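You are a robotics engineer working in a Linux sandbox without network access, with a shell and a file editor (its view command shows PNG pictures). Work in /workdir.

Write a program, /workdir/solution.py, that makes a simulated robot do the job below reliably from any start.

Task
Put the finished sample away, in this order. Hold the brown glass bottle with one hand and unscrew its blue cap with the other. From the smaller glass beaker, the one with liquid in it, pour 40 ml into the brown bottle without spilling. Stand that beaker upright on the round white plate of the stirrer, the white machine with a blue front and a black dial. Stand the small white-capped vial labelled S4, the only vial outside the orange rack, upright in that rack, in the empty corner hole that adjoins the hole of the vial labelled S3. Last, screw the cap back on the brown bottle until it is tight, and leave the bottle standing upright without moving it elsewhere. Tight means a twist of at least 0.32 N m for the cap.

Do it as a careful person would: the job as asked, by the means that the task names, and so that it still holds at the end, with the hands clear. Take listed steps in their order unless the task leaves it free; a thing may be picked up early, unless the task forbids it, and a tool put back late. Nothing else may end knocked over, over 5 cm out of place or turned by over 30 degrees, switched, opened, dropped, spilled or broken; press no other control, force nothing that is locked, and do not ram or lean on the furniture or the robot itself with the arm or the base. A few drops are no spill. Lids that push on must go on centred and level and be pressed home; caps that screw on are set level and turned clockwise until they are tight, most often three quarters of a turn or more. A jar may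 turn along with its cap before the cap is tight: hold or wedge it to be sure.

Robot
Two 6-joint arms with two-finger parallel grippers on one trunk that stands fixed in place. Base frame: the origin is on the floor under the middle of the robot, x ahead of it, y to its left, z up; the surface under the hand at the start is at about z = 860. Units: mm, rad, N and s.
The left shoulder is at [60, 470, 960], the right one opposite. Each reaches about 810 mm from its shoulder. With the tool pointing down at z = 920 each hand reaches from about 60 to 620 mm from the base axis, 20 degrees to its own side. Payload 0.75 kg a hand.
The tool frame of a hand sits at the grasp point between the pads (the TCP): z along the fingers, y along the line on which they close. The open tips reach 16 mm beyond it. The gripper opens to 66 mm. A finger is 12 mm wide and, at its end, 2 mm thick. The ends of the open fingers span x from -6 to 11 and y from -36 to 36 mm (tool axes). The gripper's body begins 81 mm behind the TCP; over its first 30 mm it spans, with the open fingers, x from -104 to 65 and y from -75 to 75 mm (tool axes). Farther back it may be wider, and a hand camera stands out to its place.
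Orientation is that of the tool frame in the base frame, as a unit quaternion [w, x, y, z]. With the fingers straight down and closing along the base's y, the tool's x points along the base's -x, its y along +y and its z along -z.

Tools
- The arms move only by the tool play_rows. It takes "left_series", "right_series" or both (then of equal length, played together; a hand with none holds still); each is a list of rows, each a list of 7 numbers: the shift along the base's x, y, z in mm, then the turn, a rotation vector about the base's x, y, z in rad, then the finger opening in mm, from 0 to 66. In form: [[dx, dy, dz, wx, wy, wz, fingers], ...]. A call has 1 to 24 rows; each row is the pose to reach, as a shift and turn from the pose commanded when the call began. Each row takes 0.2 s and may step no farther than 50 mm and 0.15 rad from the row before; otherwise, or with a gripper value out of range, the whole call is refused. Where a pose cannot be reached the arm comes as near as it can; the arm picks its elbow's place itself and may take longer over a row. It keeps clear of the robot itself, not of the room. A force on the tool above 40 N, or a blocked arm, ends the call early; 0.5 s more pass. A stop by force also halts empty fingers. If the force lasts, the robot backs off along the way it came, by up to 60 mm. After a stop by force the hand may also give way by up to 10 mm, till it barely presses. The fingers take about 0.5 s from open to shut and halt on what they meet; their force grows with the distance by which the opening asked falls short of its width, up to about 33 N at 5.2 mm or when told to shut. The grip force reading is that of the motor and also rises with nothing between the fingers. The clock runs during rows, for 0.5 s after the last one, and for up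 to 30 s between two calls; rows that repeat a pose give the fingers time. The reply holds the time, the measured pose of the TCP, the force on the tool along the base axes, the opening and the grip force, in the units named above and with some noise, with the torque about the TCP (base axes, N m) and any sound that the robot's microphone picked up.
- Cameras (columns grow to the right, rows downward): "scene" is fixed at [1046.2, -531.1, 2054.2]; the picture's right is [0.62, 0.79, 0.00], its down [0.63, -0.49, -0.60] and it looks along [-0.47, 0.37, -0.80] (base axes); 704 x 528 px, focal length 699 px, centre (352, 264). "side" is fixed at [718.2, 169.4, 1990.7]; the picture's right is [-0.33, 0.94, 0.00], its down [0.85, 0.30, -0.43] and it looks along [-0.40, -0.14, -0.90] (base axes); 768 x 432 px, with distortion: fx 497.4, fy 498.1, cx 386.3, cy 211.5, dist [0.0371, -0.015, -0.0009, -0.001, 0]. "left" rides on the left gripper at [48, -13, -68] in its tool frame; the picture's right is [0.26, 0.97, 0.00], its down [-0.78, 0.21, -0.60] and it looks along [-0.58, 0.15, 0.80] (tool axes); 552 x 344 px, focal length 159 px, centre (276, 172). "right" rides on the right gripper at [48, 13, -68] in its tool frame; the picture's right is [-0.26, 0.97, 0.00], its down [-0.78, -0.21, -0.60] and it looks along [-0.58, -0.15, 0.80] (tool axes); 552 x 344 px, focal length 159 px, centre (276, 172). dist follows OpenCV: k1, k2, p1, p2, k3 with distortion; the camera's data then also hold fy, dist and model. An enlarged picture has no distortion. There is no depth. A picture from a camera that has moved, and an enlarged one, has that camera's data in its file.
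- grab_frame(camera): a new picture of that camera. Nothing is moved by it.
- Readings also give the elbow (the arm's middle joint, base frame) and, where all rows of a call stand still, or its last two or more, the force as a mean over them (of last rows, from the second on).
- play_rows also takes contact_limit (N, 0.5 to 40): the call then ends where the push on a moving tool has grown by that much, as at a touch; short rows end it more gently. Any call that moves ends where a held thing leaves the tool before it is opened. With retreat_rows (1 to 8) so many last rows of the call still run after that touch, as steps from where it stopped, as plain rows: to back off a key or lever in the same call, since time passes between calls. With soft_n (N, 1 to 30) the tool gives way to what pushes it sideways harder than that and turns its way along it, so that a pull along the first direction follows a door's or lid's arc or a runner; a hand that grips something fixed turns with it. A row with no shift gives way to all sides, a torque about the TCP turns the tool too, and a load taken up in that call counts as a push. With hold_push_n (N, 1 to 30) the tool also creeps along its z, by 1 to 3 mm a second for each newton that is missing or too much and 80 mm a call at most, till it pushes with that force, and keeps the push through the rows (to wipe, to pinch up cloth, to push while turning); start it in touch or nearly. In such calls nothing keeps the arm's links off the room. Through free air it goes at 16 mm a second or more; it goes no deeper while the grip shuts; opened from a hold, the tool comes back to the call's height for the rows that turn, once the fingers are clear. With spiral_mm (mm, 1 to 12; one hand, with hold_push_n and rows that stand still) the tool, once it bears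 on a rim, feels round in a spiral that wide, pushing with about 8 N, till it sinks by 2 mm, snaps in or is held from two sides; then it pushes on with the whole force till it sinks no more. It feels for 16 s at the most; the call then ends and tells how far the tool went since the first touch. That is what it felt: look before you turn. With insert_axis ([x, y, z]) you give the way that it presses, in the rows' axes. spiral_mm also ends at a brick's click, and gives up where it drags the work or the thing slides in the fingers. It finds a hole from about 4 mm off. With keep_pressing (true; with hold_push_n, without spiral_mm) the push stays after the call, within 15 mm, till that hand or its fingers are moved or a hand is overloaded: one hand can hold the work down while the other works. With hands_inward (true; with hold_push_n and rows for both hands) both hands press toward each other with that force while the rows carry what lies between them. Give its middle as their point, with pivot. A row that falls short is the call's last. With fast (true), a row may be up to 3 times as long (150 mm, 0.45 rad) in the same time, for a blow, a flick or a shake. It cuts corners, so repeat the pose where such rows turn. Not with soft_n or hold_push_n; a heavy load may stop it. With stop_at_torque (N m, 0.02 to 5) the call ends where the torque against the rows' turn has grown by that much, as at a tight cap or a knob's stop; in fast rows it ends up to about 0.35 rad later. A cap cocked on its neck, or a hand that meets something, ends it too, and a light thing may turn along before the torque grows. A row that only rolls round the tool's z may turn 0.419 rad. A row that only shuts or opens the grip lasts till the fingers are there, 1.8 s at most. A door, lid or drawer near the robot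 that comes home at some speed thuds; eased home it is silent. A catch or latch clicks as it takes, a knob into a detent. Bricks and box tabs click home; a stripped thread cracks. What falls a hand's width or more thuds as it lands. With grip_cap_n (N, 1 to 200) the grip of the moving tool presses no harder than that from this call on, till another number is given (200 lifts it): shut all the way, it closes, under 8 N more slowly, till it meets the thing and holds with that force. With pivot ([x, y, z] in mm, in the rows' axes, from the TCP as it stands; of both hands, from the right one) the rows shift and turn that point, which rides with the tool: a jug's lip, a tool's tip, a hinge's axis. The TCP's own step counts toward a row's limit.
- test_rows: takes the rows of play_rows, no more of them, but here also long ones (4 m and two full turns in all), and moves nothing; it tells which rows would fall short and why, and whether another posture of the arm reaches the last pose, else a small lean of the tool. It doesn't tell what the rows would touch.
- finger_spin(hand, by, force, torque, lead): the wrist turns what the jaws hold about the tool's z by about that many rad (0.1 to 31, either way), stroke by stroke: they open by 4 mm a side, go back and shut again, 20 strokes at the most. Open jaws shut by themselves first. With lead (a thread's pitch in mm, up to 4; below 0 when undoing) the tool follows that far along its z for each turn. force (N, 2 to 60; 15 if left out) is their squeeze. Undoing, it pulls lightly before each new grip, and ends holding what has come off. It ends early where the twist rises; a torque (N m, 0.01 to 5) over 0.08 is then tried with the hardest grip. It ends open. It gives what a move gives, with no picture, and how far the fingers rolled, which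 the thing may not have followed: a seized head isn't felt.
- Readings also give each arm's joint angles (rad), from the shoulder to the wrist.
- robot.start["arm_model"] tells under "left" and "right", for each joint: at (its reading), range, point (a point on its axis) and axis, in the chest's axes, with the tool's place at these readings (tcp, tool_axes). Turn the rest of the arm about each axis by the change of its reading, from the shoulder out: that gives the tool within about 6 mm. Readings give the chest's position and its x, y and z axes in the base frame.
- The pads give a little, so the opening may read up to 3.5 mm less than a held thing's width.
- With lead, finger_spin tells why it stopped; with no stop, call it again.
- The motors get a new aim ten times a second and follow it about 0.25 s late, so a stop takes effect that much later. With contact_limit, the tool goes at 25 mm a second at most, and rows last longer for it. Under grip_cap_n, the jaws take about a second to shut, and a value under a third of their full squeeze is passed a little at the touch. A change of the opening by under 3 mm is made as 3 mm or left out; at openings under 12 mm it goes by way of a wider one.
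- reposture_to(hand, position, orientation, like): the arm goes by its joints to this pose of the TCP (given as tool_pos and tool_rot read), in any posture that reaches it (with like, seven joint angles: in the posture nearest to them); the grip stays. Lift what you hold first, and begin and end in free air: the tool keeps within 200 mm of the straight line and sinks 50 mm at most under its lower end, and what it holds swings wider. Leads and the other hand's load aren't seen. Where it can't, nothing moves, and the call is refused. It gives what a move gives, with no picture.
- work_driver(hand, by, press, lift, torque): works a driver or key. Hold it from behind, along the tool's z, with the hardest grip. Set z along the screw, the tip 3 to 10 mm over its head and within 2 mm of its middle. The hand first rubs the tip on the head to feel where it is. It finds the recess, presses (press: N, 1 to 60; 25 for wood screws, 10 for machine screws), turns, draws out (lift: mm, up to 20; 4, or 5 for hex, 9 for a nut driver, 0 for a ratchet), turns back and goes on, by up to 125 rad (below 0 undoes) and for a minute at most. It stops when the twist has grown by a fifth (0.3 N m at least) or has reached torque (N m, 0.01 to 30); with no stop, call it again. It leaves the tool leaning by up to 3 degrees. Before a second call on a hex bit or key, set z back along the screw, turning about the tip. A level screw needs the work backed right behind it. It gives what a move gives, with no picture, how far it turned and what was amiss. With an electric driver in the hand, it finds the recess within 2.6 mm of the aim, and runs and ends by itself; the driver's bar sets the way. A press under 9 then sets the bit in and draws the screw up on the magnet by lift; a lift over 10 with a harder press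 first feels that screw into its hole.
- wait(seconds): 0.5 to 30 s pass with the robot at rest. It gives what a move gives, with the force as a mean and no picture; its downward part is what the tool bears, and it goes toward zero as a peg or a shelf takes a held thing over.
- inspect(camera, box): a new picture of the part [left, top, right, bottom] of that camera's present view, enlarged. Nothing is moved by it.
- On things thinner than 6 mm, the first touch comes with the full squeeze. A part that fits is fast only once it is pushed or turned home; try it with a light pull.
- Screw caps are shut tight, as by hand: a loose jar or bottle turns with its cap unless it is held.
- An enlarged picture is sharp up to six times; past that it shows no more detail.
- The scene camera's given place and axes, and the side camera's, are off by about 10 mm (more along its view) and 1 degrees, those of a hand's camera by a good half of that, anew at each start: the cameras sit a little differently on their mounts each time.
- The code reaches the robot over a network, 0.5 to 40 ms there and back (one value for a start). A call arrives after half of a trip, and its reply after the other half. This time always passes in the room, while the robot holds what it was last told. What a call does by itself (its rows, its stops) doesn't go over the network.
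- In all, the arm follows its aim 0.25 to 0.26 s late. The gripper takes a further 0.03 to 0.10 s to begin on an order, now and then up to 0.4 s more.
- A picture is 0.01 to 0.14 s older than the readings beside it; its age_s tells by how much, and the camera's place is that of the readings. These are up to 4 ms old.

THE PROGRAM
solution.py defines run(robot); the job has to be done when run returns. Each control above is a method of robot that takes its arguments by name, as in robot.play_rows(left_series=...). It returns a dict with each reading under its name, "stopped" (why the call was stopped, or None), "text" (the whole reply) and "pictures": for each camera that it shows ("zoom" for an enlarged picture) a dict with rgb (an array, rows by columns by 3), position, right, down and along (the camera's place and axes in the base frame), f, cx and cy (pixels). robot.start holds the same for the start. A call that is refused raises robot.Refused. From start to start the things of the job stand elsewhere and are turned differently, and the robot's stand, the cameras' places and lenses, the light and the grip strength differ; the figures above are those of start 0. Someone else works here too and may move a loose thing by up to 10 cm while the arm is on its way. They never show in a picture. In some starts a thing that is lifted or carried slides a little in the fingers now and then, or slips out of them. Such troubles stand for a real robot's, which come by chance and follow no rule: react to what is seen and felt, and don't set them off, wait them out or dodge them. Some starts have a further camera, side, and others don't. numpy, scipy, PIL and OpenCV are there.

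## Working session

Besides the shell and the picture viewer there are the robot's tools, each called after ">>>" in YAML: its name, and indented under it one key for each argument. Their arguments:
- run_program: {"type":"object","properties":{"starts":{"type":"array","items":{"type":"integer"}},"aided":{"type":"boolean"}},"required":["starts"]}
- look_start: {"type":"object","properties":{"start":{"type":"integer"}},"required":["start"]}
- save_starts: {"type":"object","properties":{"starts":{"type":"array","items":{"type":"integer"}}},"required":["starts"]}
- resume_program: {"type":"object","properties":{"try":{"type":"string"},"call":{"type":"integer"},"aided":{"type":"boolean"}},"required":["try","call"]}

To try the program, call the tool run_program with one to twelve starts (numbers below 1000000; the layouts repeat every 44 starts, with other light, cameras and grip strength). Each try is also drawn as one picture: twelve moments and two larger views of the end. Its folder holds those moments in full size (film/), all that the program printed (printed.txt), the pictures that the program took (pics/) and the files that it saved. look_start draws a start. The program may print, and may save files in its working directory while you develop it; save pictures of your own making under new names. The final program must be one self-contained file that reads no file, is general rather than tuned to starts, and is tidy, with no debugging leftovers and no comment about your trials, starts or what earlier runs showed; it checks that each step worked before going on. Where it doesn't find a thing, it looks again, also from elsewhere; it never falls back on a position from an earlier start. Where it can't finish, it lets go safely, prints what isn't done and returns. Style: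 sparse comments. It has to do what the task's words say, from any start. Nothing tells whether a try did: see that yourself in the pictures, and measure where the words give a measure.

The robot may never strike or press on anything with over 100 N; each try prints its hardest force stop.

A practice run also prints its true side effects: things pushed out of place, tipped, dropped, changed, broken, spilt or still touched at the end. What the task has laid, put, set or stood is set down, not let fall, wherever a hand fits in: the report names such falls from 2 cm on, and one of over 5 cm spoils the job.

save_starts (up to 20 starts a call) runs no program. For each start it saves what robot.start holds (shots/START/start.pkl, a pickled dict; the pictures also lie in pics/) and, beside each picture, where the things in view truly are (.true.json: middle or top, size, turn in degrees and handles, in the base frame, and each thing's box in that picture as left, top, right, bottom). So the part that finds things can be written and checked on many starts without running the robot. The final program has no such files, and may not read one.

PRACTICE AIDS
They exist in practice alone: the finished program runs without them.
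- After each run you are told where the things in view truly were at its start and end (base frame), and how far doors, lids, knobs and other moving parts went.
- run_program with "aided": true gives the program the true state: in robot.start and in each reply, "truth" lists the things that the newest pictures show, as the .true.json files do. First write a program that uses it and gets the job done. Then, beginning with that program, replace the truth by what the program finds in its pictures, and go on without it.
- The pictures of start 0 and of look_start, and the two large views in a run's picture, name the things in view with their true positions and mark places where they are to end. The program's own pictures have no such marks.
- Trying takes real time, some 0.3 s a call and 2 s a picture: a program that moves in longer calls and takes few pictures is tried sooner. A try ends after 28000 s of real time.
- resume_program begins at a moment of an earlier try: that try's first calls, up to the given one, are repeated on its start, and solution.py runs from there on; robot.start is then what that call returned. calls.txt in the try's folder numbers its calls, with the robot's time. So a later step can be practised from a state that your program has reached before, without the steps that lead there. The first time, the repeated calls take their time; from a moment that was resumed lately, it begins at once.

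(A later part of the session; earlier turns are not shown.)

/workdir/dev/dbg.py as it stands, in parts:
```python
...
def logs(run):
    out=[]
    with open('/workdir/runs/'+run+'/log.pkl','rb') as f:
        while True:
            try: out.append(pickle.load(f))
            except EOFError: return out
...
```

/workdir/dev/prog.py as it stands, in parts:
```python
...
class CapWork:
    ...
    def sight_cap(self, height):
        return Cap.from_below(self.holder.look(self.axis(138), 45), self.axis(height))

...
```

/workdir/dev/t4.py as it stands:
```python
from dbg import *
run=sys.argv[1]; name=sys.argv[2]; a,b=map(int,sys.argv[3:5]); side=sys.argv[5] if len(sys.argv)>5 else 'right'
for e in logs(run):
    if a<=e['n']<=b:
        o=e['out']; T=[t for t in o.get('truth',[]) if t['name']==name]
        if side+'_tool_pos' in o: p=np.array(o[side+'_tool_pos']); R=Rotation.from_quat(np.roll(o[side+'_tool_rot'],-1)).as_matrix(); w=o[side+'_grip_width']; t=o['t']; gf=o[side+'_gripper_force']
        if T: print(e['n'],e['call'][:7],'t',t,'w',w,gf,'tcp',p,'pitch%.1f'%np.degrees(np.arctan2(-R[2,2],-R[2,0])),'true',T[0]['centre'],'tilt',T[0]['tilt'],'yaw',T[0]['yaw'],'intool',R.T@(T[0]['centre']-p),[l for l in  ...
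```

>>> run_program:
  starts: [131,99]
  aided: true

```text
start 131: the program ran to its end; ended at 2027 s after 1080 calls; force stops 0; side effects: none; picture: runs/030_start131/film.png
truly, at the start (base frame, mm): lab bottle middle [413.0, -87.0, 928.0], turned 138.0 degrees; small beaker middle [429.0, -295.0, 896.0], turned -170.0 degrees; stirrer plate top [750.0, -220.0, 930.0], turned -90.0 degrees; sample vial middle [450.0, 0.0, 888.0], turned -90.0 degrees; vial rack back third hole top [633.0, 34.0, 864.0], turned -87.0 degrees; cap middle [413.0, -87.0, 989.0], turned 138.0 degrees; fluorescence detector zero key middle [651.0, 541.0, 992.0], slid to -0.0 (shut 0.0, open 1.0); vial cap middle [450.0, 0.0, 914.0], turned -90.0 degrees; fluorescence detector read key middle [651.0, 541.0, 961.0], slid to -0.0 (shut 0.0, open 1.0); fluorescence detector ok key middle [650.0, 569.0, 953.0], slid to -0.0 (shut 0.0, open 1.0); medium beaker middle [585.0, -210.0, 907.0], turned -70.0 degrees
truly, at the end (base frame, mm): lab bottle middle [432.0, -115.0, 928.0], turned 136.0 degrees; small beaker middle [751.0, -219.0, 966.0], turned -178.0 degrees; stirrer plate top [750.0, -220.0, 930.0], turned -90.0 degrees; sample vial middle [634.0, 32.0, 892.0], turned -78.0 degrees; vial rack back third hole top [633.0, 34.0, 864.0], turned -87.0 degrees; measuring cylinder middle [590.0, -540.0, 985.0], turned -90.0 degrees; cap middle [432.0, -115.0, 989.0], turned 98.0 degrees; sponge middle [575.0, -350.0, 873.0]; fluorescence detector zero key middle [651.0, 541.0, 992.0], slid to -0.0 (shut 0.0, open 1.0); fluorescence detector read key middle [651.0, 541.0, 961.0], slid to -0.0 (shut 0.0, open 1.0); fluorescence detector ok key middle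 [650.0, 569.0, 953.0], slid to -0.0 (shut 0.0, open 1.0); mixer cup middle [680.0, -430.0, 951.0], slid to -0.0 (shut 0.0, open 4.0); medium beaker middle [585.0, -210.0, 907.0], turned -70.0 degrees; glass syringe middle [587.0, 274.0, 865.0], turned 86.0 degrees; cell lid middle [744.0, 411.0, 1059.0], turned to -0.0 degrees (shut 0.0, open 120.0); weighing dish middle [588.0, -635.0, 871.0], turned -90.0 degrees
truly, parts that move: fluorescence detector zero key slides from 0 (shut) to 1 (open) mm: -0 at the start, -0 to -0 on the way, -0 at the end; fluorescence detector read key slides from 0 (shut) to 1 (open) mm: -0 at the start, -0 to -0 on the way, -0 at the end; fluorescence detector ok key slides from 0 (shut) to 1 (open) mm: -0 at the start, -0 to -0 on the way, -0 at the end; mixer cup slides from 0 (shut) to 4 (open) mm: -0 at the start, -0 to -0 on the way, -0 at the end; stirrer dial turns from 0 (shut) to 180 (open) degrees: 0 at the start, 0 to 0 on the way, 0 at the end; syringe plunger slides from 0 (shut) to 60 (open) mm: -0 at the start, -0 to -0 on the way, -0 at the end; cell lid turns from 0 (shut) to 120 (open) degrees: -0 at the start, -0 to -0 on the way, -0 at the end; spare eject button slides from 0 (shut) to 2 (open) mm: -0 at the start, -0 to -0 on the way, -0 at the end
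FAIL open 187 Failed('the cap does not come off')
Poured 39.2 ml.
FAIL close 675 Failed('the cap does not go over the neck')
FAIL close 813 Failed('the cap does not go over the neck')
FAIL close 961 Failed('the left hand is held up')
FAIL close 1012 Failed('the left hand is held up')
searched brown bottle 1027
FAIL close 1074 Failed('the left hand is held up')

start 99: the program ran to its end; ended at 1396 s after 745 calls; force stops 0; side effects: reagent was pushed out of place; picture: runs/030_start99/film.png
truly, at the start (base frame, mm): lab bottle middle [425.0, -2.0, 928.0], turned -142.0 degrees; small beaker middle [435.0, -213.0, 896.0], turned -28.0 degrees; stirrer plate top [700.0, -120.0, 930.0], turned -90.0 degrees; sample vial middle [400.0, 100.0, 888.0], turned -90.0 degrees; vial rack back third hole top [583.0, 134.0, 864.0], turned -87.0 degrees; measuring cylinder middle [540.0, -440.0, 985.0], turned -90.0 degrees; jar lid middle [535.0, -620.0, 929.0], turned -100.0 degrees; weighing dish middle [538.0, -535.0, 871.0], turned -90.0 degrees; fluorescence detector zero key middle [601.0, 641.0, 992.0], slid to -0.0 (shut 0.0, open 1.0); salt jar middle [535.0, -620.0, 896.0], turned -100.0 degrees; glass syringe middle [537.0, 374.0, 865.0], turned 86.0 degrees; fluorescence detector read key middle [601.0, 641.0, 961.0], slid to -0.0 (shut 0.0, open 1.0); cell lid middle [694.0, 511.0, 1059.0], turned to -0.0 degrees (shut 0.0, open 120.0); bottle cap middle [560.0, -735.0, 983.0], turned -80.0 degrees; mixer cup middle [630.0, -330.0, 951.0], slid to -0.0 (shut 0.0, open 4.0); fluorescence detector ok key middle [600.0, 669.0, 953.0], slid to -0.0 (shut 0.0, open 1.0)
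truly, at the end (base frame, mm): lab bottle middle [462.0, 52.0, 928.0], turned -151.0 degrees; small beaker middle [697.0, -119.0, 966.0], turned -39.0 degrees; stirrer plate top [700.0, -120.0, 930.0], turned -90.0 degrees; sample vial middle [585.0, 132.0, 892.0], turned -74.0 degrees; vial rack back third hole top [583.0, 134.0, 864.0], turned -87.0 degrees; measuring cylinder middle [540.0, -440.0, 985.0], turned -90.0 degrees; jar lid middle [535.0, -620.0, 929.0], turned -100.0 degrees; glass syringe middle [537.0, 374.0, 865.0], turned 86.0 degrees; weighing dish middle [538.0, -535.0, 871.0], turned -90.0 degrees; syringe plunger middle [531.0, 296.0, 865.0], slid to -0.0 (shut 0.0, open 60.0); vial cap middle [537.0, 216.0, 918.0], turned -100.0 degrees; mixer cup middle [630.0, -330.0, 951.0], slid to -0.0 (shut 0.0, open 4.0); fluorescence detector zero key middle [601.0, 641.0, 992.0], slid to -0.0 (shut 0.0, open 1.0); salt jar middle [535.0, -620.0, 896.0], turned -100.0 degrees; sealed reference cell middle [608.0, 389.0, 891.0], turned -94.0 degrees; sealed reference cell middle [606.0, 363.0, 891.0], turned -94.0 degrees
truly, parts that move: fluorescence detector zero key slides from 0 (shut) to 1 (open) mm: -0 at the start, -0 to -0 on the way, -0 at the end; fluorescence detector read key slides from 0 (shut) to 1 (open) mm: -0 at the start, -0 to -0 on the way, -0 at the end; cell lid turns from 0 (shut) to 120 (open) degrees: -0 at the start, -0 to -0 on the way, -0 at the end; mixer cup slides from 0 (shut) to 4 (open) mm: -0 at the start, -0 to -0 on the way, -0 at the end; fluorescence detector ok key slides from 0 (shut) to 1 (open) mm: -0 at the start, -0 to -0 on the way, -0 at the end; syringe plunger slides from 0 (shut) to 60 (open) mm: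 -0 at the start, -0 to -0 on the way, -0 at the end; stirrer dial turns from 0 (shut) to 180 (open) degrees: 0 at the start, 0 to 0 on the way, 0 at the end; spare eject button slides from 0 (shut) to 2 (open) mm: -0 at the start, -0 to -0 on the way, -0 at the end
Poured 43.8 ml.
FAIL close 515 Failed('the right hand is held up')
FAIL close 574 Failed('the right hand is held up')
FAIL close 626 Failed('the right hand is held up')
FAIL close 686 Failed('the right hand is held up')
FAIL close 739 Failed('the right hand is held up')
```

```bash
cd /workdir; cat > tools/l.sh <<'EOF'
#!/bin/bash
# l.sh run from to [pattern]
awk -v a=$2 -v b=$3 '/^\[/{n=substr($1,2)+0} n>=a&&n<=b' /workdir/runs/$1/log.txt | grep -v '^  \|^$\|^Traceback\|from_below<sight_cap.* sh 0.[0-5]' | grep -E "${4:-.}" | sed 's/stopped in row/row/; s/; the commanded pose is now the measured one//; s/CapWork\.//; s/Hand\.//; s/  */ /g; s/\[ /[/g' | cut -c1-${W:-170}
EOF
chmod +x tools/l.sh; tools/l.sh 030_start131 52 200; tools/l.sh 030_start99 495 520
```

```text
[52 t103] Bench.calibrate 8
[52 t103] brown bottle [411. -87. 860.] blue cap None small beaker [426. -295.5 860. ] vial S4 [445.5 1.5 860. ] orange rack [604.5 75. 860. ] stirrer's plate [744. -217.
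[52 t103] ===== 1 open
[57 t152] fit Bottle confirm<confirm<g sh 0.77 [411.1 -87.5 -0.8] moved [0.1 -0.5 -0.8] tilt0.0 err [-1.9 -0.5 -0.8]
[57 t152] Bottle.confirm True True blue 58.51
[61 t159] fit Bottle confirm<confirm<g sh 0.64 [412.1 -88.7 1. ] moved [1. -1.2 1. ] tilt0.0 err [-0.9 -1.7 1. ]
[61 t159] Bottle.confirm True True blue 53.92
[68 t173] shut left brown bottle 56.80 [409.5 -85.7 105.1]
[72 t178] shut left brown bottle 58.00 [409.7 -86. 103.9]
[73 t180] hold left 1.37 -0.17 1.83 w 58.00
[76 t185] fit Bottle confirm<confirm<g sh 0.59 [410.4 -86.3 -0.4] moved [-1.7 2.4 -0.4] tilt0.0 err [-2.6 0.7 -0.4]
[76 t185] Bottle.confirm True True blue 58.82
[82 t197] shut right blue cap 45.80 [410. -86. 143.]
[84 t204] stroke 2.00 1.83 [-17.5 -16.6 0.4] T-0.18 tw 0.02 [411.1 -86.5 144.6] hw 57.70 
[91 t218] shut right blue cap 45.50 [410.5 -85.7 143.6]
[93 t225] stroke 2.01 1.83 [-19.4 -18. -0.2] T-0.16 tw 0.12 [410.8 -85.7 144.9] hw 57.70 
[98 t236] shut right blue cap 44.70 [410.4 -85.5 142.6]
[100 t243] stroke 2.00 1.83 [-20.9 -19. -0.6] T-0.16 tw 0.10 [411.8 -84.6 144.7] hw 57.70 
[108 t258] shut right blue cap 45.80 [410.5 -84.9 144.5]
[110 t265] stroke 2.00 1.83 [-19.2 -17.5 -8.3] T-0.06 tw 0.00 [411.7 -85. 150.3] hw 57.70 
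[116 t276] shut right blue cap 45.20 [410.4 -85.4 143.4]
[119 t281] ease unscrew 12.96 [-5.6 -5. -11.1] T-0.06 [409.6 -86.1 119.9]
[127 t295] shut right blue cap 44.90 [408.6 -85.9 141.4]
[129 t302] stroke 2.00 1.82 [-16.5 -18.3 -0.1] T-0.10 tw 0.03 [411.2 -87.5 141.1] hw 56.00 
[138 t320] shut right blue cap 45.80 [412.4 -86.1 143.5]
[140 t327] stroke 2.00 1.85 [-23.5 -3.7 -5.5] T-0.16 tw 0.06 [400.5 -75.5 145.8] hw 54.20 
[147 t340] shut right blue cap 45.20 [409.6 -87.5 142.9]
[151 t347] ease unscrew 12.54 [-6.5 -7.5 -12.5] T+0.03 [408.6 -88.5 120.5]
[158 t360] shut right blue cap 44.40 [408.7 -88.6 144. ]
[160 t367] stroke 2.00 1.83 [-20.4 -18.8 -8. ] T-0.09 tw 0.02 [409.8 -88.8 145.2] hw 53.10 
[169 t385] shut right blue cap 45.20 [410. -88.3 145.9]
[176 t396] shut left brown bottle 56.80 [408.3 -85.8 105. ]
[179 t404] stroke 2.00 1.83 [-20.5 -17.2 -8.7] T-0.11 tw 0.04 [410.4 -87.2 152.8] hw 56.50 
[184 t413] shut right blue cap 45.50 [409.3 -87.9 142.1]
[187 t418] ease unscrew 12.95 [3.7 1.5 0.6] T+0.10 [409.3 -88. 120. ]
[187 t418] Traceback (most recent call last):
<run_path>.Failed: the cap does not come off
[496 t953] shut left blue cap 45.70 [420.7 -2.8 144.4]
[497 t956] left follow<along<stroke<g stop: row 6 (left hand): the torque grew by the amount asked [-8. 10.9 0.2] T-0.24 w45.7 [421.5 -3.1 144.5] ['stopped in row 6 (left
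[497 t956] stroke -1.41 -0.65 [-8. 10.9 0.2] T-0.24 tw 0.12 [421.5 -3.1 144.5] hw 59.80 row 6 (left hand): the torque grew by the amount 
[498 t956] stroke -0.06 -0.69 [15.6 -24.2 3.9] T+0.42 tw 0.27 [421.9 -3.4 144.7] hw 59.00 
[499 t957] stroke -0.06 -0.75 [16.1 -23.9 3.6] T+0.45 tw 0.27 [422.3 -3.5 144.9] hw 59.00 
[500 t958] stroke -0.06 -0.81 [17.1 -25.2 3.3] T+0.49 tw 0.28 [422.8 -3.3 144.9] hw 59.00 
[501 t958] stroke -0.06 -0.86 [11.9 -17.1 0.1] T+0.57 tw 0.42 [422.9 -3.1 145. ] hw 58.70 
[502 t959] stroke -0.06 -0.92 [16. -22.8 1.7] T+0.65 tw 0.53 [423.2 -2.7 145.4] hw 58.70 
[503 t960] stroke -0.06 -0.97 [3.2 -6.6 -1.5] T+0.63 tw 0.64 [423.4 -2.4 145.6] hw 58.70 
[504 t961] stroke -0.06 -1.01 [-13. 11.6 -8.1] T+0.96 tw 0.95 [423. -1.6 145.6] hw 58.30 
[504 t961] tighten 7.64 0.95
[507 t963] fit Cap from_below<sight_cap<close sh 0.76 [422.6 0.1 118.8] moved [1.8 2.4 8.8] tilt1.1 err [-3.5 2.9 1.8]
[507 t963] fit Cap from_below<sight_cap<close sh 0.86 [422.6 -0.6 119.1] moved [1.8 1.7 3.1] tilt2.0 err [-3.4 2.9 2.1]
[507 t963] fit Cap from_below<sight_cap<close sh 0.86 [422.7 -0.4 119.4] moved [1.9 1.8 -2.6] tilt1.9 err [-3.3 3. 2.4]
[515 t977] Traceback (most recent call last):
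<run_path>.Failed: the right hand is held up
```

```bash
cd /workdir; grep -A12 "^\[515 " runs/030_start99/log.txt | cut -c1-150; cd dev; python3 t4.py 030_start99 'lab bottle' 505 530 right | cut -c1-170;  python3 t4.py 030_start131 cap 76 190 right | cut -c1-150
```

```text
[515 t977] Traceback (most recent call last):
  File "solution.py", line 2060, in run
    try: step(); break
         ~~~~^^
  File "solution.py", line 1653, in close
    self.release()
    ~~~~~~~~~~~~^^
  File "solution.py", line 1476, in release
    hand.reach(R, p - 70 * R[:, 2] + 8 * UP)
    ~~~~~~~~~~^^^^^^^^^^^^^^^^^^^^^^^^^^^^^^
  File "solution.py", line 1145, in reach
    raise Failed(f'the {self.side} hand is held up')
<run_path>.Failed: the right hand is held up
505 play_ro t 962.0 w 58.3 32.4 tcp [414.1  -0.3 966.1] pitch1.8 true [425.0, -5.0, 930.0] tilt 3 yaw -143.0 intool [37.2 -7.6  2. ] []
506 play_ro t 963.3 w 57.6 30.4 tcp [413.5   0.  966.1] pitch1.8 true [424.0, -5.0, 929.0] tilt 2 yaw -142.0 intool [38.2 -7.   1.5] []
507 inspect t 963.3 w 57.6 30.4 tcp [413.5   0.  966.1] pitch1.8 true [424.0, -5.0, 929.0] tilt 2 yaw -142.0 intool [38.2 -7.   1.5] 
508 play_ro t 965.1 w 57.6 29.8 tcp [413.5  -0.1 966.1] pitch1.8 true [424.0, -5.0, 929.0] tilt 2 yaw -142.0 intool [38.2 -7.   1.6] []
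509 play_ro t 966.0 w 57.6 29.1 tcp [413.5  -0.1 966.1] pitch1.8 true [424.0, -5.0, 929.0] tilt 2 yaw -142.0 intool [38.2 -7.   1.6] []
510 play_ro t 970.0 w 57.2 28.9 tcp [413.5  -0.3 966.1] pitch1.9 true [424.0, -5.0, 929.0] tilt 2 yaw -142.0 intool [38.2 -6.9  1.8] []
511 play_ro t 971.4 w 44.6 32.5 tcp [416.6   2.8 983.7] pitch-2.1 true [429.0, 0.0, 936.0] tilt 2 yaw -138.0 intool [48.9 -6.8  1.5] []
512 play_ro t 972.2 w 44.6 32.4 tcp [417.5   4.5 987.5] pitch-2.7 true [430.0, 2.0, 940.0] tilt 2 yaw -137.0 intool [48.7 -6.8  1.4] []
513 play_ro t 973.5 w 65.9 0.1 tcp [418.1   4.7 990.5] pitch-3.1 true [431.0, 5.0, 928.0] tilt 0 yaw -138.0 intool [63.6 -4.1  2.9] []
514 play_ro t 975.8 w 65.9 0.0 tcp [ 386.6  -54.1 1017.7] pitch-5.8 true [431.0, 5.0, 928.0] tilt 0 yaw -138.0 intool [97.3 -0.4 63.6] []
515 play_ro t 977.4 w 65.9 0.0 tcp [ 382.8  -58.5 1009. ] pitch-4.6 true [431.0, 5.0, 928.0] tilt 0 yaw -138.0 intool [88.  -3.5 71.8] []
516 play_ro t 978.5 w 65.9 0.0 tcp [ 382.7  -58.7 1008.5] pitch-4.5 true [431.0, 5.0, 928.0] tilt 0 yaw -138.0 intool [87.4 -3.6 72.2] []
517 play_ro t 979.6 w 65.9 0.1 tcp [ 382.6  -58.7 1007.9] pitch-4.5 true [431.0, 5.0, 928.0] tilt 0 yaw -138.0 intool [86.9 -3.8 72.3] []
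518 play_ro t 981.3 w 65.9 0.0 tcp [ 381.4  -60.2 1041.2] pitch-4.7 true [431.0, 5.0, 928.0] tilt 0 yaw -138.0 intool [120.2  -0.4  71.2] []
519 play_ro t 982.2 w 65.9 0.0 tcp [ 380.7  -60.5 1062.7] pitch-4.7 true [431.0, 5.0, 928.0] tilt 0 yaw -138.0 intool [141.6   1.5  70.1] []
520 play_ro t 986.5 w 65.9 0.1 tcp [ 320.8 -434.8 1155.1] pitch67.6 true [431.0, 5.0, 928.0] tilt 0 yaw -138.0 intool [-120.2  414.7  265.9] []
521 play_ro t 987.2 w 65.9 0.1 tcp [ 320.7 -434.8 1155.3] pitch67.6 true [431.0, 5.0, 928.0] tilt 0 yaw -138.0 intool [-120.2  414.7  266.1] []
522 play_ro t 991.3 w 65.9 0.0 tcp [ 380.4  -57.3 1062.2] pitch51.0 true [431.0, 5.0, 928.0] tilt 0 yaw -138.0 intool [ 22.7   4.4 154.7] []
523 inspect t 991.3 w 65.9 0.0 tcp [ 380.4  -57.3 1062.2] pitch51.0 true [431.0, 5.0, 928.0] tilt 0 yaw -138.0 intool [ 22.7   4.4 154.7] 
524 play_ro t 992.5 w 65.9 0.0 tcp [ 380.6  -56.8 1061.8] pitch51.0 true [431.0, 5.0, 928.0] tilt 0 yaw -138.0 intool [ 22.8   4.2 154. ] []
525 play_ro t 996.0 w 65.9 0.0 tcp [ 319.2 -431.9 1152.6] pitch67.9 true [431.0, 5.0, 928.0] tilt 0 yaw -138.0 intool [-123.   410.3  265.3] []
526 play_ro t 1002.9 w 65.9 0.1 tcp [ 318.1 -433.1 1151.3] pitch68.1 true [431.0, 5.0, 928.0] tilt 0 yaw -138.0 intool [-125.8  410.9  264.3] []
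527 play_ro t 1009.9 w 65.9 0.2 tcp [ 388.   -46.7 1060.3] pitch51.3 true [431.0, 5.0, 928.0] tilt 0 yaw -138.0 intool [ 30.7   4.4 145.1] []
528 inspect t 1009.9 w 65.9 0.2 tcp [ 388.   -46.7 1060.3] pitch51.3 true [431.0, 5.0, 928.0] tilt 0 yaw -138.0 intool [ 30.7   4.4 145.1] 
529 play_ro t 1011.6 w 65.9 0.0 tcp [ 388.4  -45.1 1121.3] pitch50.9 true [431.0, 5.0, 928.0] tilt 0 yaw -138.0 intool [ 71.1  10.  191.1] []
530 play_ro t 1014.6 w 65.9 0.3 tcp [ 385.2  -51.7 1095.6] pitch0.1 true [431.0, 5.0, 928.0] tilt 0 yaw -138.0 intool [168.    6.5  71.6] []Traceback (most recent call last):
  File "/workdir/dev/t4.py", line 7, in <module>
    if T: print(e['n'],e['call'][:7],'t',t,'w',w,gf,'tcp',p,'pitch%.1f'%np.degrees(np.arctan2(-R[2,2],-R[2,0])),'true',T[0]['centre'],'tilt',T[0]['tilt'],'yaw',T[0]['yaw'],'intool',R.T@(T[0]['centre']-p),[l for l in extra(o) if 'picture' not in l and 'truth' not in l][:2] if e['call']!='inspect' else '')
                                         ^
NameError: name 't' is not defined. Did you mean: 'T'?
```

```bash
cd /workdir/dev; sed -i "s/^for e in logs(run):/p=np.zeros(3);R=np.eye(3);w=t=gf=0\nfor e in logs(run):/" t4.py; python3 - <<'EOF'
from dbg import *
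for e in logs('030_start99'):
    if 494<=e['n']<=505 and 'right_ft_force' in e['out']: print(e['n'],e['out']['right_ft_force'],e['out']['right_tool_pos'],e['out']['stopped'])
for e in logs('030_start131'):
    o=e['out']
    if 76<=e['n']<=190 and 'right_ft_force' in o:
        T={t['name']:t for t in o.get('truth',[])}
        if 'cap' in T and 'lab bottle' in T: 
            s=(T['cap']['centre'],T['cap']['yaw'],T['cap']['tilt'],T['lab bottle']['centre'],T['lab bottle']['yaw'],T['lab bottle']['tilt'])
            if s!=globals().get('s0'): print(e['n'],*s,'w',o['right_grip_width'],o['left_grip_width'],'Fl',o['left_ft_force'])
            s0=s
EOF
```

```text
494 [-0.1, 0.0, 16.2] [413.3, -0.7, 962.7] None
495 [0.4, 0.2, 17.3] [413.3, -0.7, 962.7] None
496 [0.5, -0.6, 17.5] [413.3, -0.7, 962.7] None
497 [0.4, -0.4, -0.3] [413.6, -0.7, 963.3] stopped in row 6 (left hand): the torque grew by the amount asked; the commanded pose is now the measured one
498 [-0.6, -1.0, 0.4] [414.1, -0.9, 963.8] None
499 [0.1, -0.7, 0.7] [414.6, -1.1, 964.0] None
500 [0.5, 0.7, 1.0] [414.8, -1.1, 964.2] None
501 [0.3, 1.5, 1.2] [414.9, -1.1, 964.4] None
502 [1.3, 0.9, 0.8] [415.0, -1.2, 964.6] None
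503 [-0.4, 1.5, 0.4] [414.8, -0.9, 965.0] None
504 [-0.2, 1.1, 1.4] [414.0, -0.4, 965.7] None
505 [2.4, 3.3, 0.1] [414.1, -0.3, 966.1] None
77 [413.0, -87.0, 989.0] 138.0 0 [413.0, -87.0, 928.0] 138.0 0 w 56.0 57.7 Fl [3.0, -6.0, 14.6]
79 [413.0, -86.0, 989.0] 138.0 0 [413.0, -87.0, 928.0] 138.0 0 w 56.0 57.7 Fl [2.5, -4.2, 13.8]
80 [413.0, -86.0, 989.0] 138.0 0 [413.0, -86.0, 928.0] 138.0 0 w 56.0 57.7 Fl [2.8, -3.5, 14.6]
82 [412.0, -86.0, 989.0] 138.0 0 [412.0, -86.0, 928.0] 138.0 0 w 45.8 57.7 Fl [2.1, -3.5, 14.3]
83 [413.0, -86.0, 990.0] -127.0 0 [412.0, -86.0, 928.0] 139.0 0 w 45.8 57.7 Fl [2.4, -3.3, 15.3]
84 [413.0, -86.0, 990.0] -107.0 0 [413.0, -86.0, 928.0] 139.0 0 w 45.8 57.7 Fl [2.3, -2.7, 14.1]
85 [413.0, -86.0, 990.0] -106.0 0 [413.0, -86.0, 928.0] 139.0 0 w 45.8 57.7 Fl [1.3, -3.0, 15.0]
86 [412.0, -86.0, 990.0] -107.0 0 [412.0, -86.0, 928.0] 139.0 0 w 55.7 57.7 Fl [1.5, -2.2, 14.3]
92 [412.0, -86.0, 991.0] -12.0 0 [412.0, -86.0, 928.0] 139.0 0 w 45.5 57.7 Fl [0.3, -1.6, 16.1]
93 [413.0, -86.0, 991.0] 8.0 0 [413.0, -86.0, 928.0] 139.0 0 w 45.5 57.7 Fl [2.3, -1.8, 17.0]
97 [412.0, -86.0, 991.0] 8.0 0 [412.0, -86.0, 928.0] 139.0 0 w 55.4 57.7 Fl [0.5, -2.2, 15.3]
98 [413.0, -86.0, 991.0] 8.0 0 [413.0, -86.0, 928.0] 139.0 0 w 44.7 57.7 Fl [1.0, -0.7, 15.4]
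99 [413.0, -85.0, 992.0] 102.0 0 [413.0, -85.0, 928.0] 139.0 0 w 44.7 57.7 Fl [0.7, 0.6, 16.1]
100 [413.0, -85.0, 993.0] 123.0 0 [413.0, -85.0, 928.0] 139.0 0 w 44.7 57.7 Fl [-0.4, 0.7, 15.7]
101 [414.0, -85.0, 993.0] 123.0 1 [413.0, -85.0, 928.0] 139.0 0 w 44.7 57.7 Fl [-0.4, 0.1, 15.6]
102 [413.0, -85.0, 992.0] 123.0 0 [413.0, -85.0, 928.0] 139.0 0 w 55.7 57.7 Fl [-0.7, -0.1, 16.4]
103 [413.0, -85.0, 992.0] 112.0 0 [413.0, -85.0, 928.0] 139.0 0 w 55.7 57.7 Fl [-0.1, -1.0, 15.3]
109 [414.0, -85.0, 994.0] -153.0 1 [413.0, -85.0, 928.0] 139.0 1 w 45.8 57.7 Fl [2.5, -1.7, 15.8]
110 [413.0, -85.0, 998.0] -133.0 1 [412.0, -86.0, 928.0] 139.0 0 w 45.8 57.7 Fl [-0.5, 0.0, 16.3]
111 [414.0, -85.0, 1002.0] -133.0 1 [413.0, -86.0, 928.0] 139.0 0 w 45.8 57.7 Fl [0.0, 0.4, 15.3]
112 [412.0, -86.0, 993.0] -133.0 0 [412.0, -86.0, 928.0] 139.0 0 w 55.7 57.7 Fl [-0.3, 0.4, 16.2]
113 [412.0, -86.0, 993.0] -141.0 0 [412.0, -86.0, 928.0] 139.0 0 w 55.7 57.7 Fl [0.5, 0.4, 16.1]
118 [412.0, -86.0, 993.0] -141.0 0 [411.0, -86.0, 928.0] 139.0 0 w 45.2 57.7 Fl [0.2, 0.0, 16.6]
119 [411.0, -86.0, 993.0] -141.0 0 [411.0, -86.0, 928.0] 139.0 0 w 45.2 57.7 Fl [0.8, -1.0, 15.2]
127 [412.0, -86.0, 993.0] -141.0 0 [412.0, -86.0, 928.0] 139.0 0 w 44.9 57.4 Fl [-1.2, 0.8, 16.1]
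128 [413.0, -86.0, 994.0] -92.0 1 [413.0, -87.0, 928.0] 146.0 0 w 45.8 56.0 Fl [0.3, -1.7, 15.8]
129 [413.0, -86.0, 994.0] -73.0 1 [413.0, -87.0, 928.0] 146.0 0 w 45.8 56.0 Fl [0.3, -1.1, 16.1]
130 [413.0, -86.0, 994.0] -72.0 1 [413.0, -87.0, 928.0] 146.0 0 w 45.8 56.0 Fl [-0.2, -0.5, 15.7]
131 [413.0, -86.0, 993.0] -72.0 0 [413.0, -87.0, 928.0] 146.0 0 w 55.7 56.0 Fl [0.5, -2.1, 15.9]
132 [413.0, -87.0, 993.0] -130.0 0 [413.0, -86.0, 928.0] 146.0 0 w 55.7 56.0 Fl [-0.5, -1.3, 16.0]
134 [413.0, -86.0, 993.0] -130.0 0 [413.0, -86.0, 928.0] 146.0 0 w 55.7 56.0 Fl [0.4, -1.3, 15.1]
139 [406.0, -94.0, 995.0] -89.0 5 [407.0, -90.0, 929.0] 155.0 3 w 39.7 54.2 Fl [0.3, -1.7, 17.4]
140 [408.0, -94.0, 995.0] -68.0 4 [408.0, -90.0, 929.0] 155.0 3 w 39.7 54.2 Fl [1.3, -5.1, 16.5]
142 [408.0, -93.0, 994.0] -68.0 2 [408.0, -90.0, 929.0] 155.0 2 w 55.7 54.2 Fl [-1.2, 0.0, 18.3]
143 [411.0, -90.0, 994.0] -112.0 2 [410.0, -89.0, 929.0] 155.0 2 w 56.0 53.4 Fl [-1.8, 0.1, 15.9]
145 [410.0, -90.0, 994.0] -112.0 1 [410.0, -89.0, 929.0] 155.0 1 w 55.7 53.4 Fl [-2.4, 1.7, 16.7]
146 [410.0, -90.0, 993.0] -112.0 1 [410.0, -89.0, 929.0] 155.0 1 w 55.7 53.4 Fl [-2.8, 1.9, 17.7]
147 [410.0, -90.0, 993.0] -113.0 0 [410.0, -89.0, 928.0] 155.0 0 w 45.2 53.4 Fl [-3.0, 1.3, 17.4]
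148 [409.0, -90.0, 993.0] -113.0 1 [410.0, -90.0, 928.0] 155.0 1 w 45.2 53.4 Fl [-2.7, 0.9, 16.3]
150 [410.0, -90.0, 993.0] -113.0 0 [410.0, -90.0, 928.0] 155.0 0 w 45.2 53.4 Fl [-2.9, -0.1, 16.4]
153 [410.0, -89.0, 993.0] -113.0 0 [410.0, -89.0, 928.0] 155.0 0 w 56.0 53.1 Fl [-1.3, -0.3, 17.7]
156 [410.0, -89.0, 993.0] -113.0 0 [411.0, -89.0, 928.0] 155.0 0 w 56.0 53.1 Fl [-1.4, -0.9, 17.7]
158 [411.0, -89.0, 993.0] -113.0 0 [411.0, -89.0, 928.0] 155.0 0 w 44.4 53.1 Fl [0.3, -0.7, 17.6]
159 [411.0, -89.0, 994.0] -18.0 1 [411.0, -89.0, 928.0] 155.0 0 w 44.4 53.1 Fl [-1.2, -0.4, 17.1]
160 [411.0, -89.0, 994.0] 1.0 1 [411.0, -89.0, 928.0] 155.0 0 w 44.4 53.1 Fl [-0.5, 1.3, 17.1]
161 [412.0, -88.0, 996.0] 2.0 1 [411.0, -89.0, 928.0] 155.0 0 w 44.4 53.1 Fl [-0.5, -0.7, 17.4]
162 [411.0, -89.0, 993.0] -2.0 0 [411.0, -89.0, 928.0] 155.0 0 w 55.4 53.1 Fl [-1.2, -0.3, 17.7]
169 [411.0, -88.0, 995.0] 0.0 0 [411.0, -89.0, 928.0] 155.0 0 w 45.2 52.8 Fl [-0.8, 0.6, 17.4]
170 [412.0, -88.0, 996.0] 0.0 0 [412.0, -89.0, 928.0] 154.0 0 w 45.2 51.0 Fl [-7.0, 11.7, 6.4]
171 [412.0, -88.0, 996.0] 0.0 0 [412.0, -89.0, 928.0] 153.0 0 w 45.2 49.9 Fl [-3.9, 5.2, 4.4]
173 [412.0, -88.0, 997.0] 0.0 0 [412.0, -89.0, 928.0] 153.0 0 w 45.2 66.1 Fl [-3.9, 8.7, 2.1]
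175 [412.0, -88.0, 998.0] 0.0 0 [412.0, -89.0, 928.0] 153.0 0 w 45.2 66.1 Fl [-1.6, 0.6, 4.2]
176 [412.0, -88.0, 998.0] 0.0 0 [411.0, -89.0, 928.0] 152.0 0 w 45.2 56.8 Fl [-1.2, 3.2, 3.6]
178 [412.0, -89.0, 1003.0] 95.0 1 [411.0, -89.0, 928.0] 152.0 0 w 45.2 56.5 Fl [2.8, 0.0, 15.5]
179 [412.0, -88.0, 1002.0] 115.0 1 [411.0, -88.0, 928.0] 152.0 0 w 45.2 56.5 Fl [1.6, -1.2, 15.5]
180 [412.0, -88.0, 1003.0] 115.0 1 [411.0, -88.0, 928.0] 152.0 0 w 45.2 56.5 Fl [2.4, -0.4, 16.0]
181 [411.0, -88.0, 993.0] 116.0 0 [411.0, -88.0, 928.0] 152.0 0 w 56.0 56.5 Fl [1.5, -0.3, 16.2]
182 [411.0, -88.0, 993.0] 83.0 0 [411.0, -88.0, 928.0] 152.0 0 w 56.0 56.5 Fl [2.3, -0.5, 16.3]
185 [411.0, -89.0, 993.0] 83.0 0 [411.0, -89.0, 928.0] 152.0 0 w 45.5 56.5 Fl [0.1, -0.7, 16.7]
188 [410.0, -89.0, 993.0] 83.0 0 [411.0, -89.0, 928.0] 152.0 0 w 45.5 56.5 Fl [-0.6, 0.4, 16.7]
189 [411.0, -89.0, 993.0] 83.0 0 [411.0, -89.0, 928.0] 152.0 0 w 56.5 56.5 Fl [-0.7, -1.2, 15.4]
```

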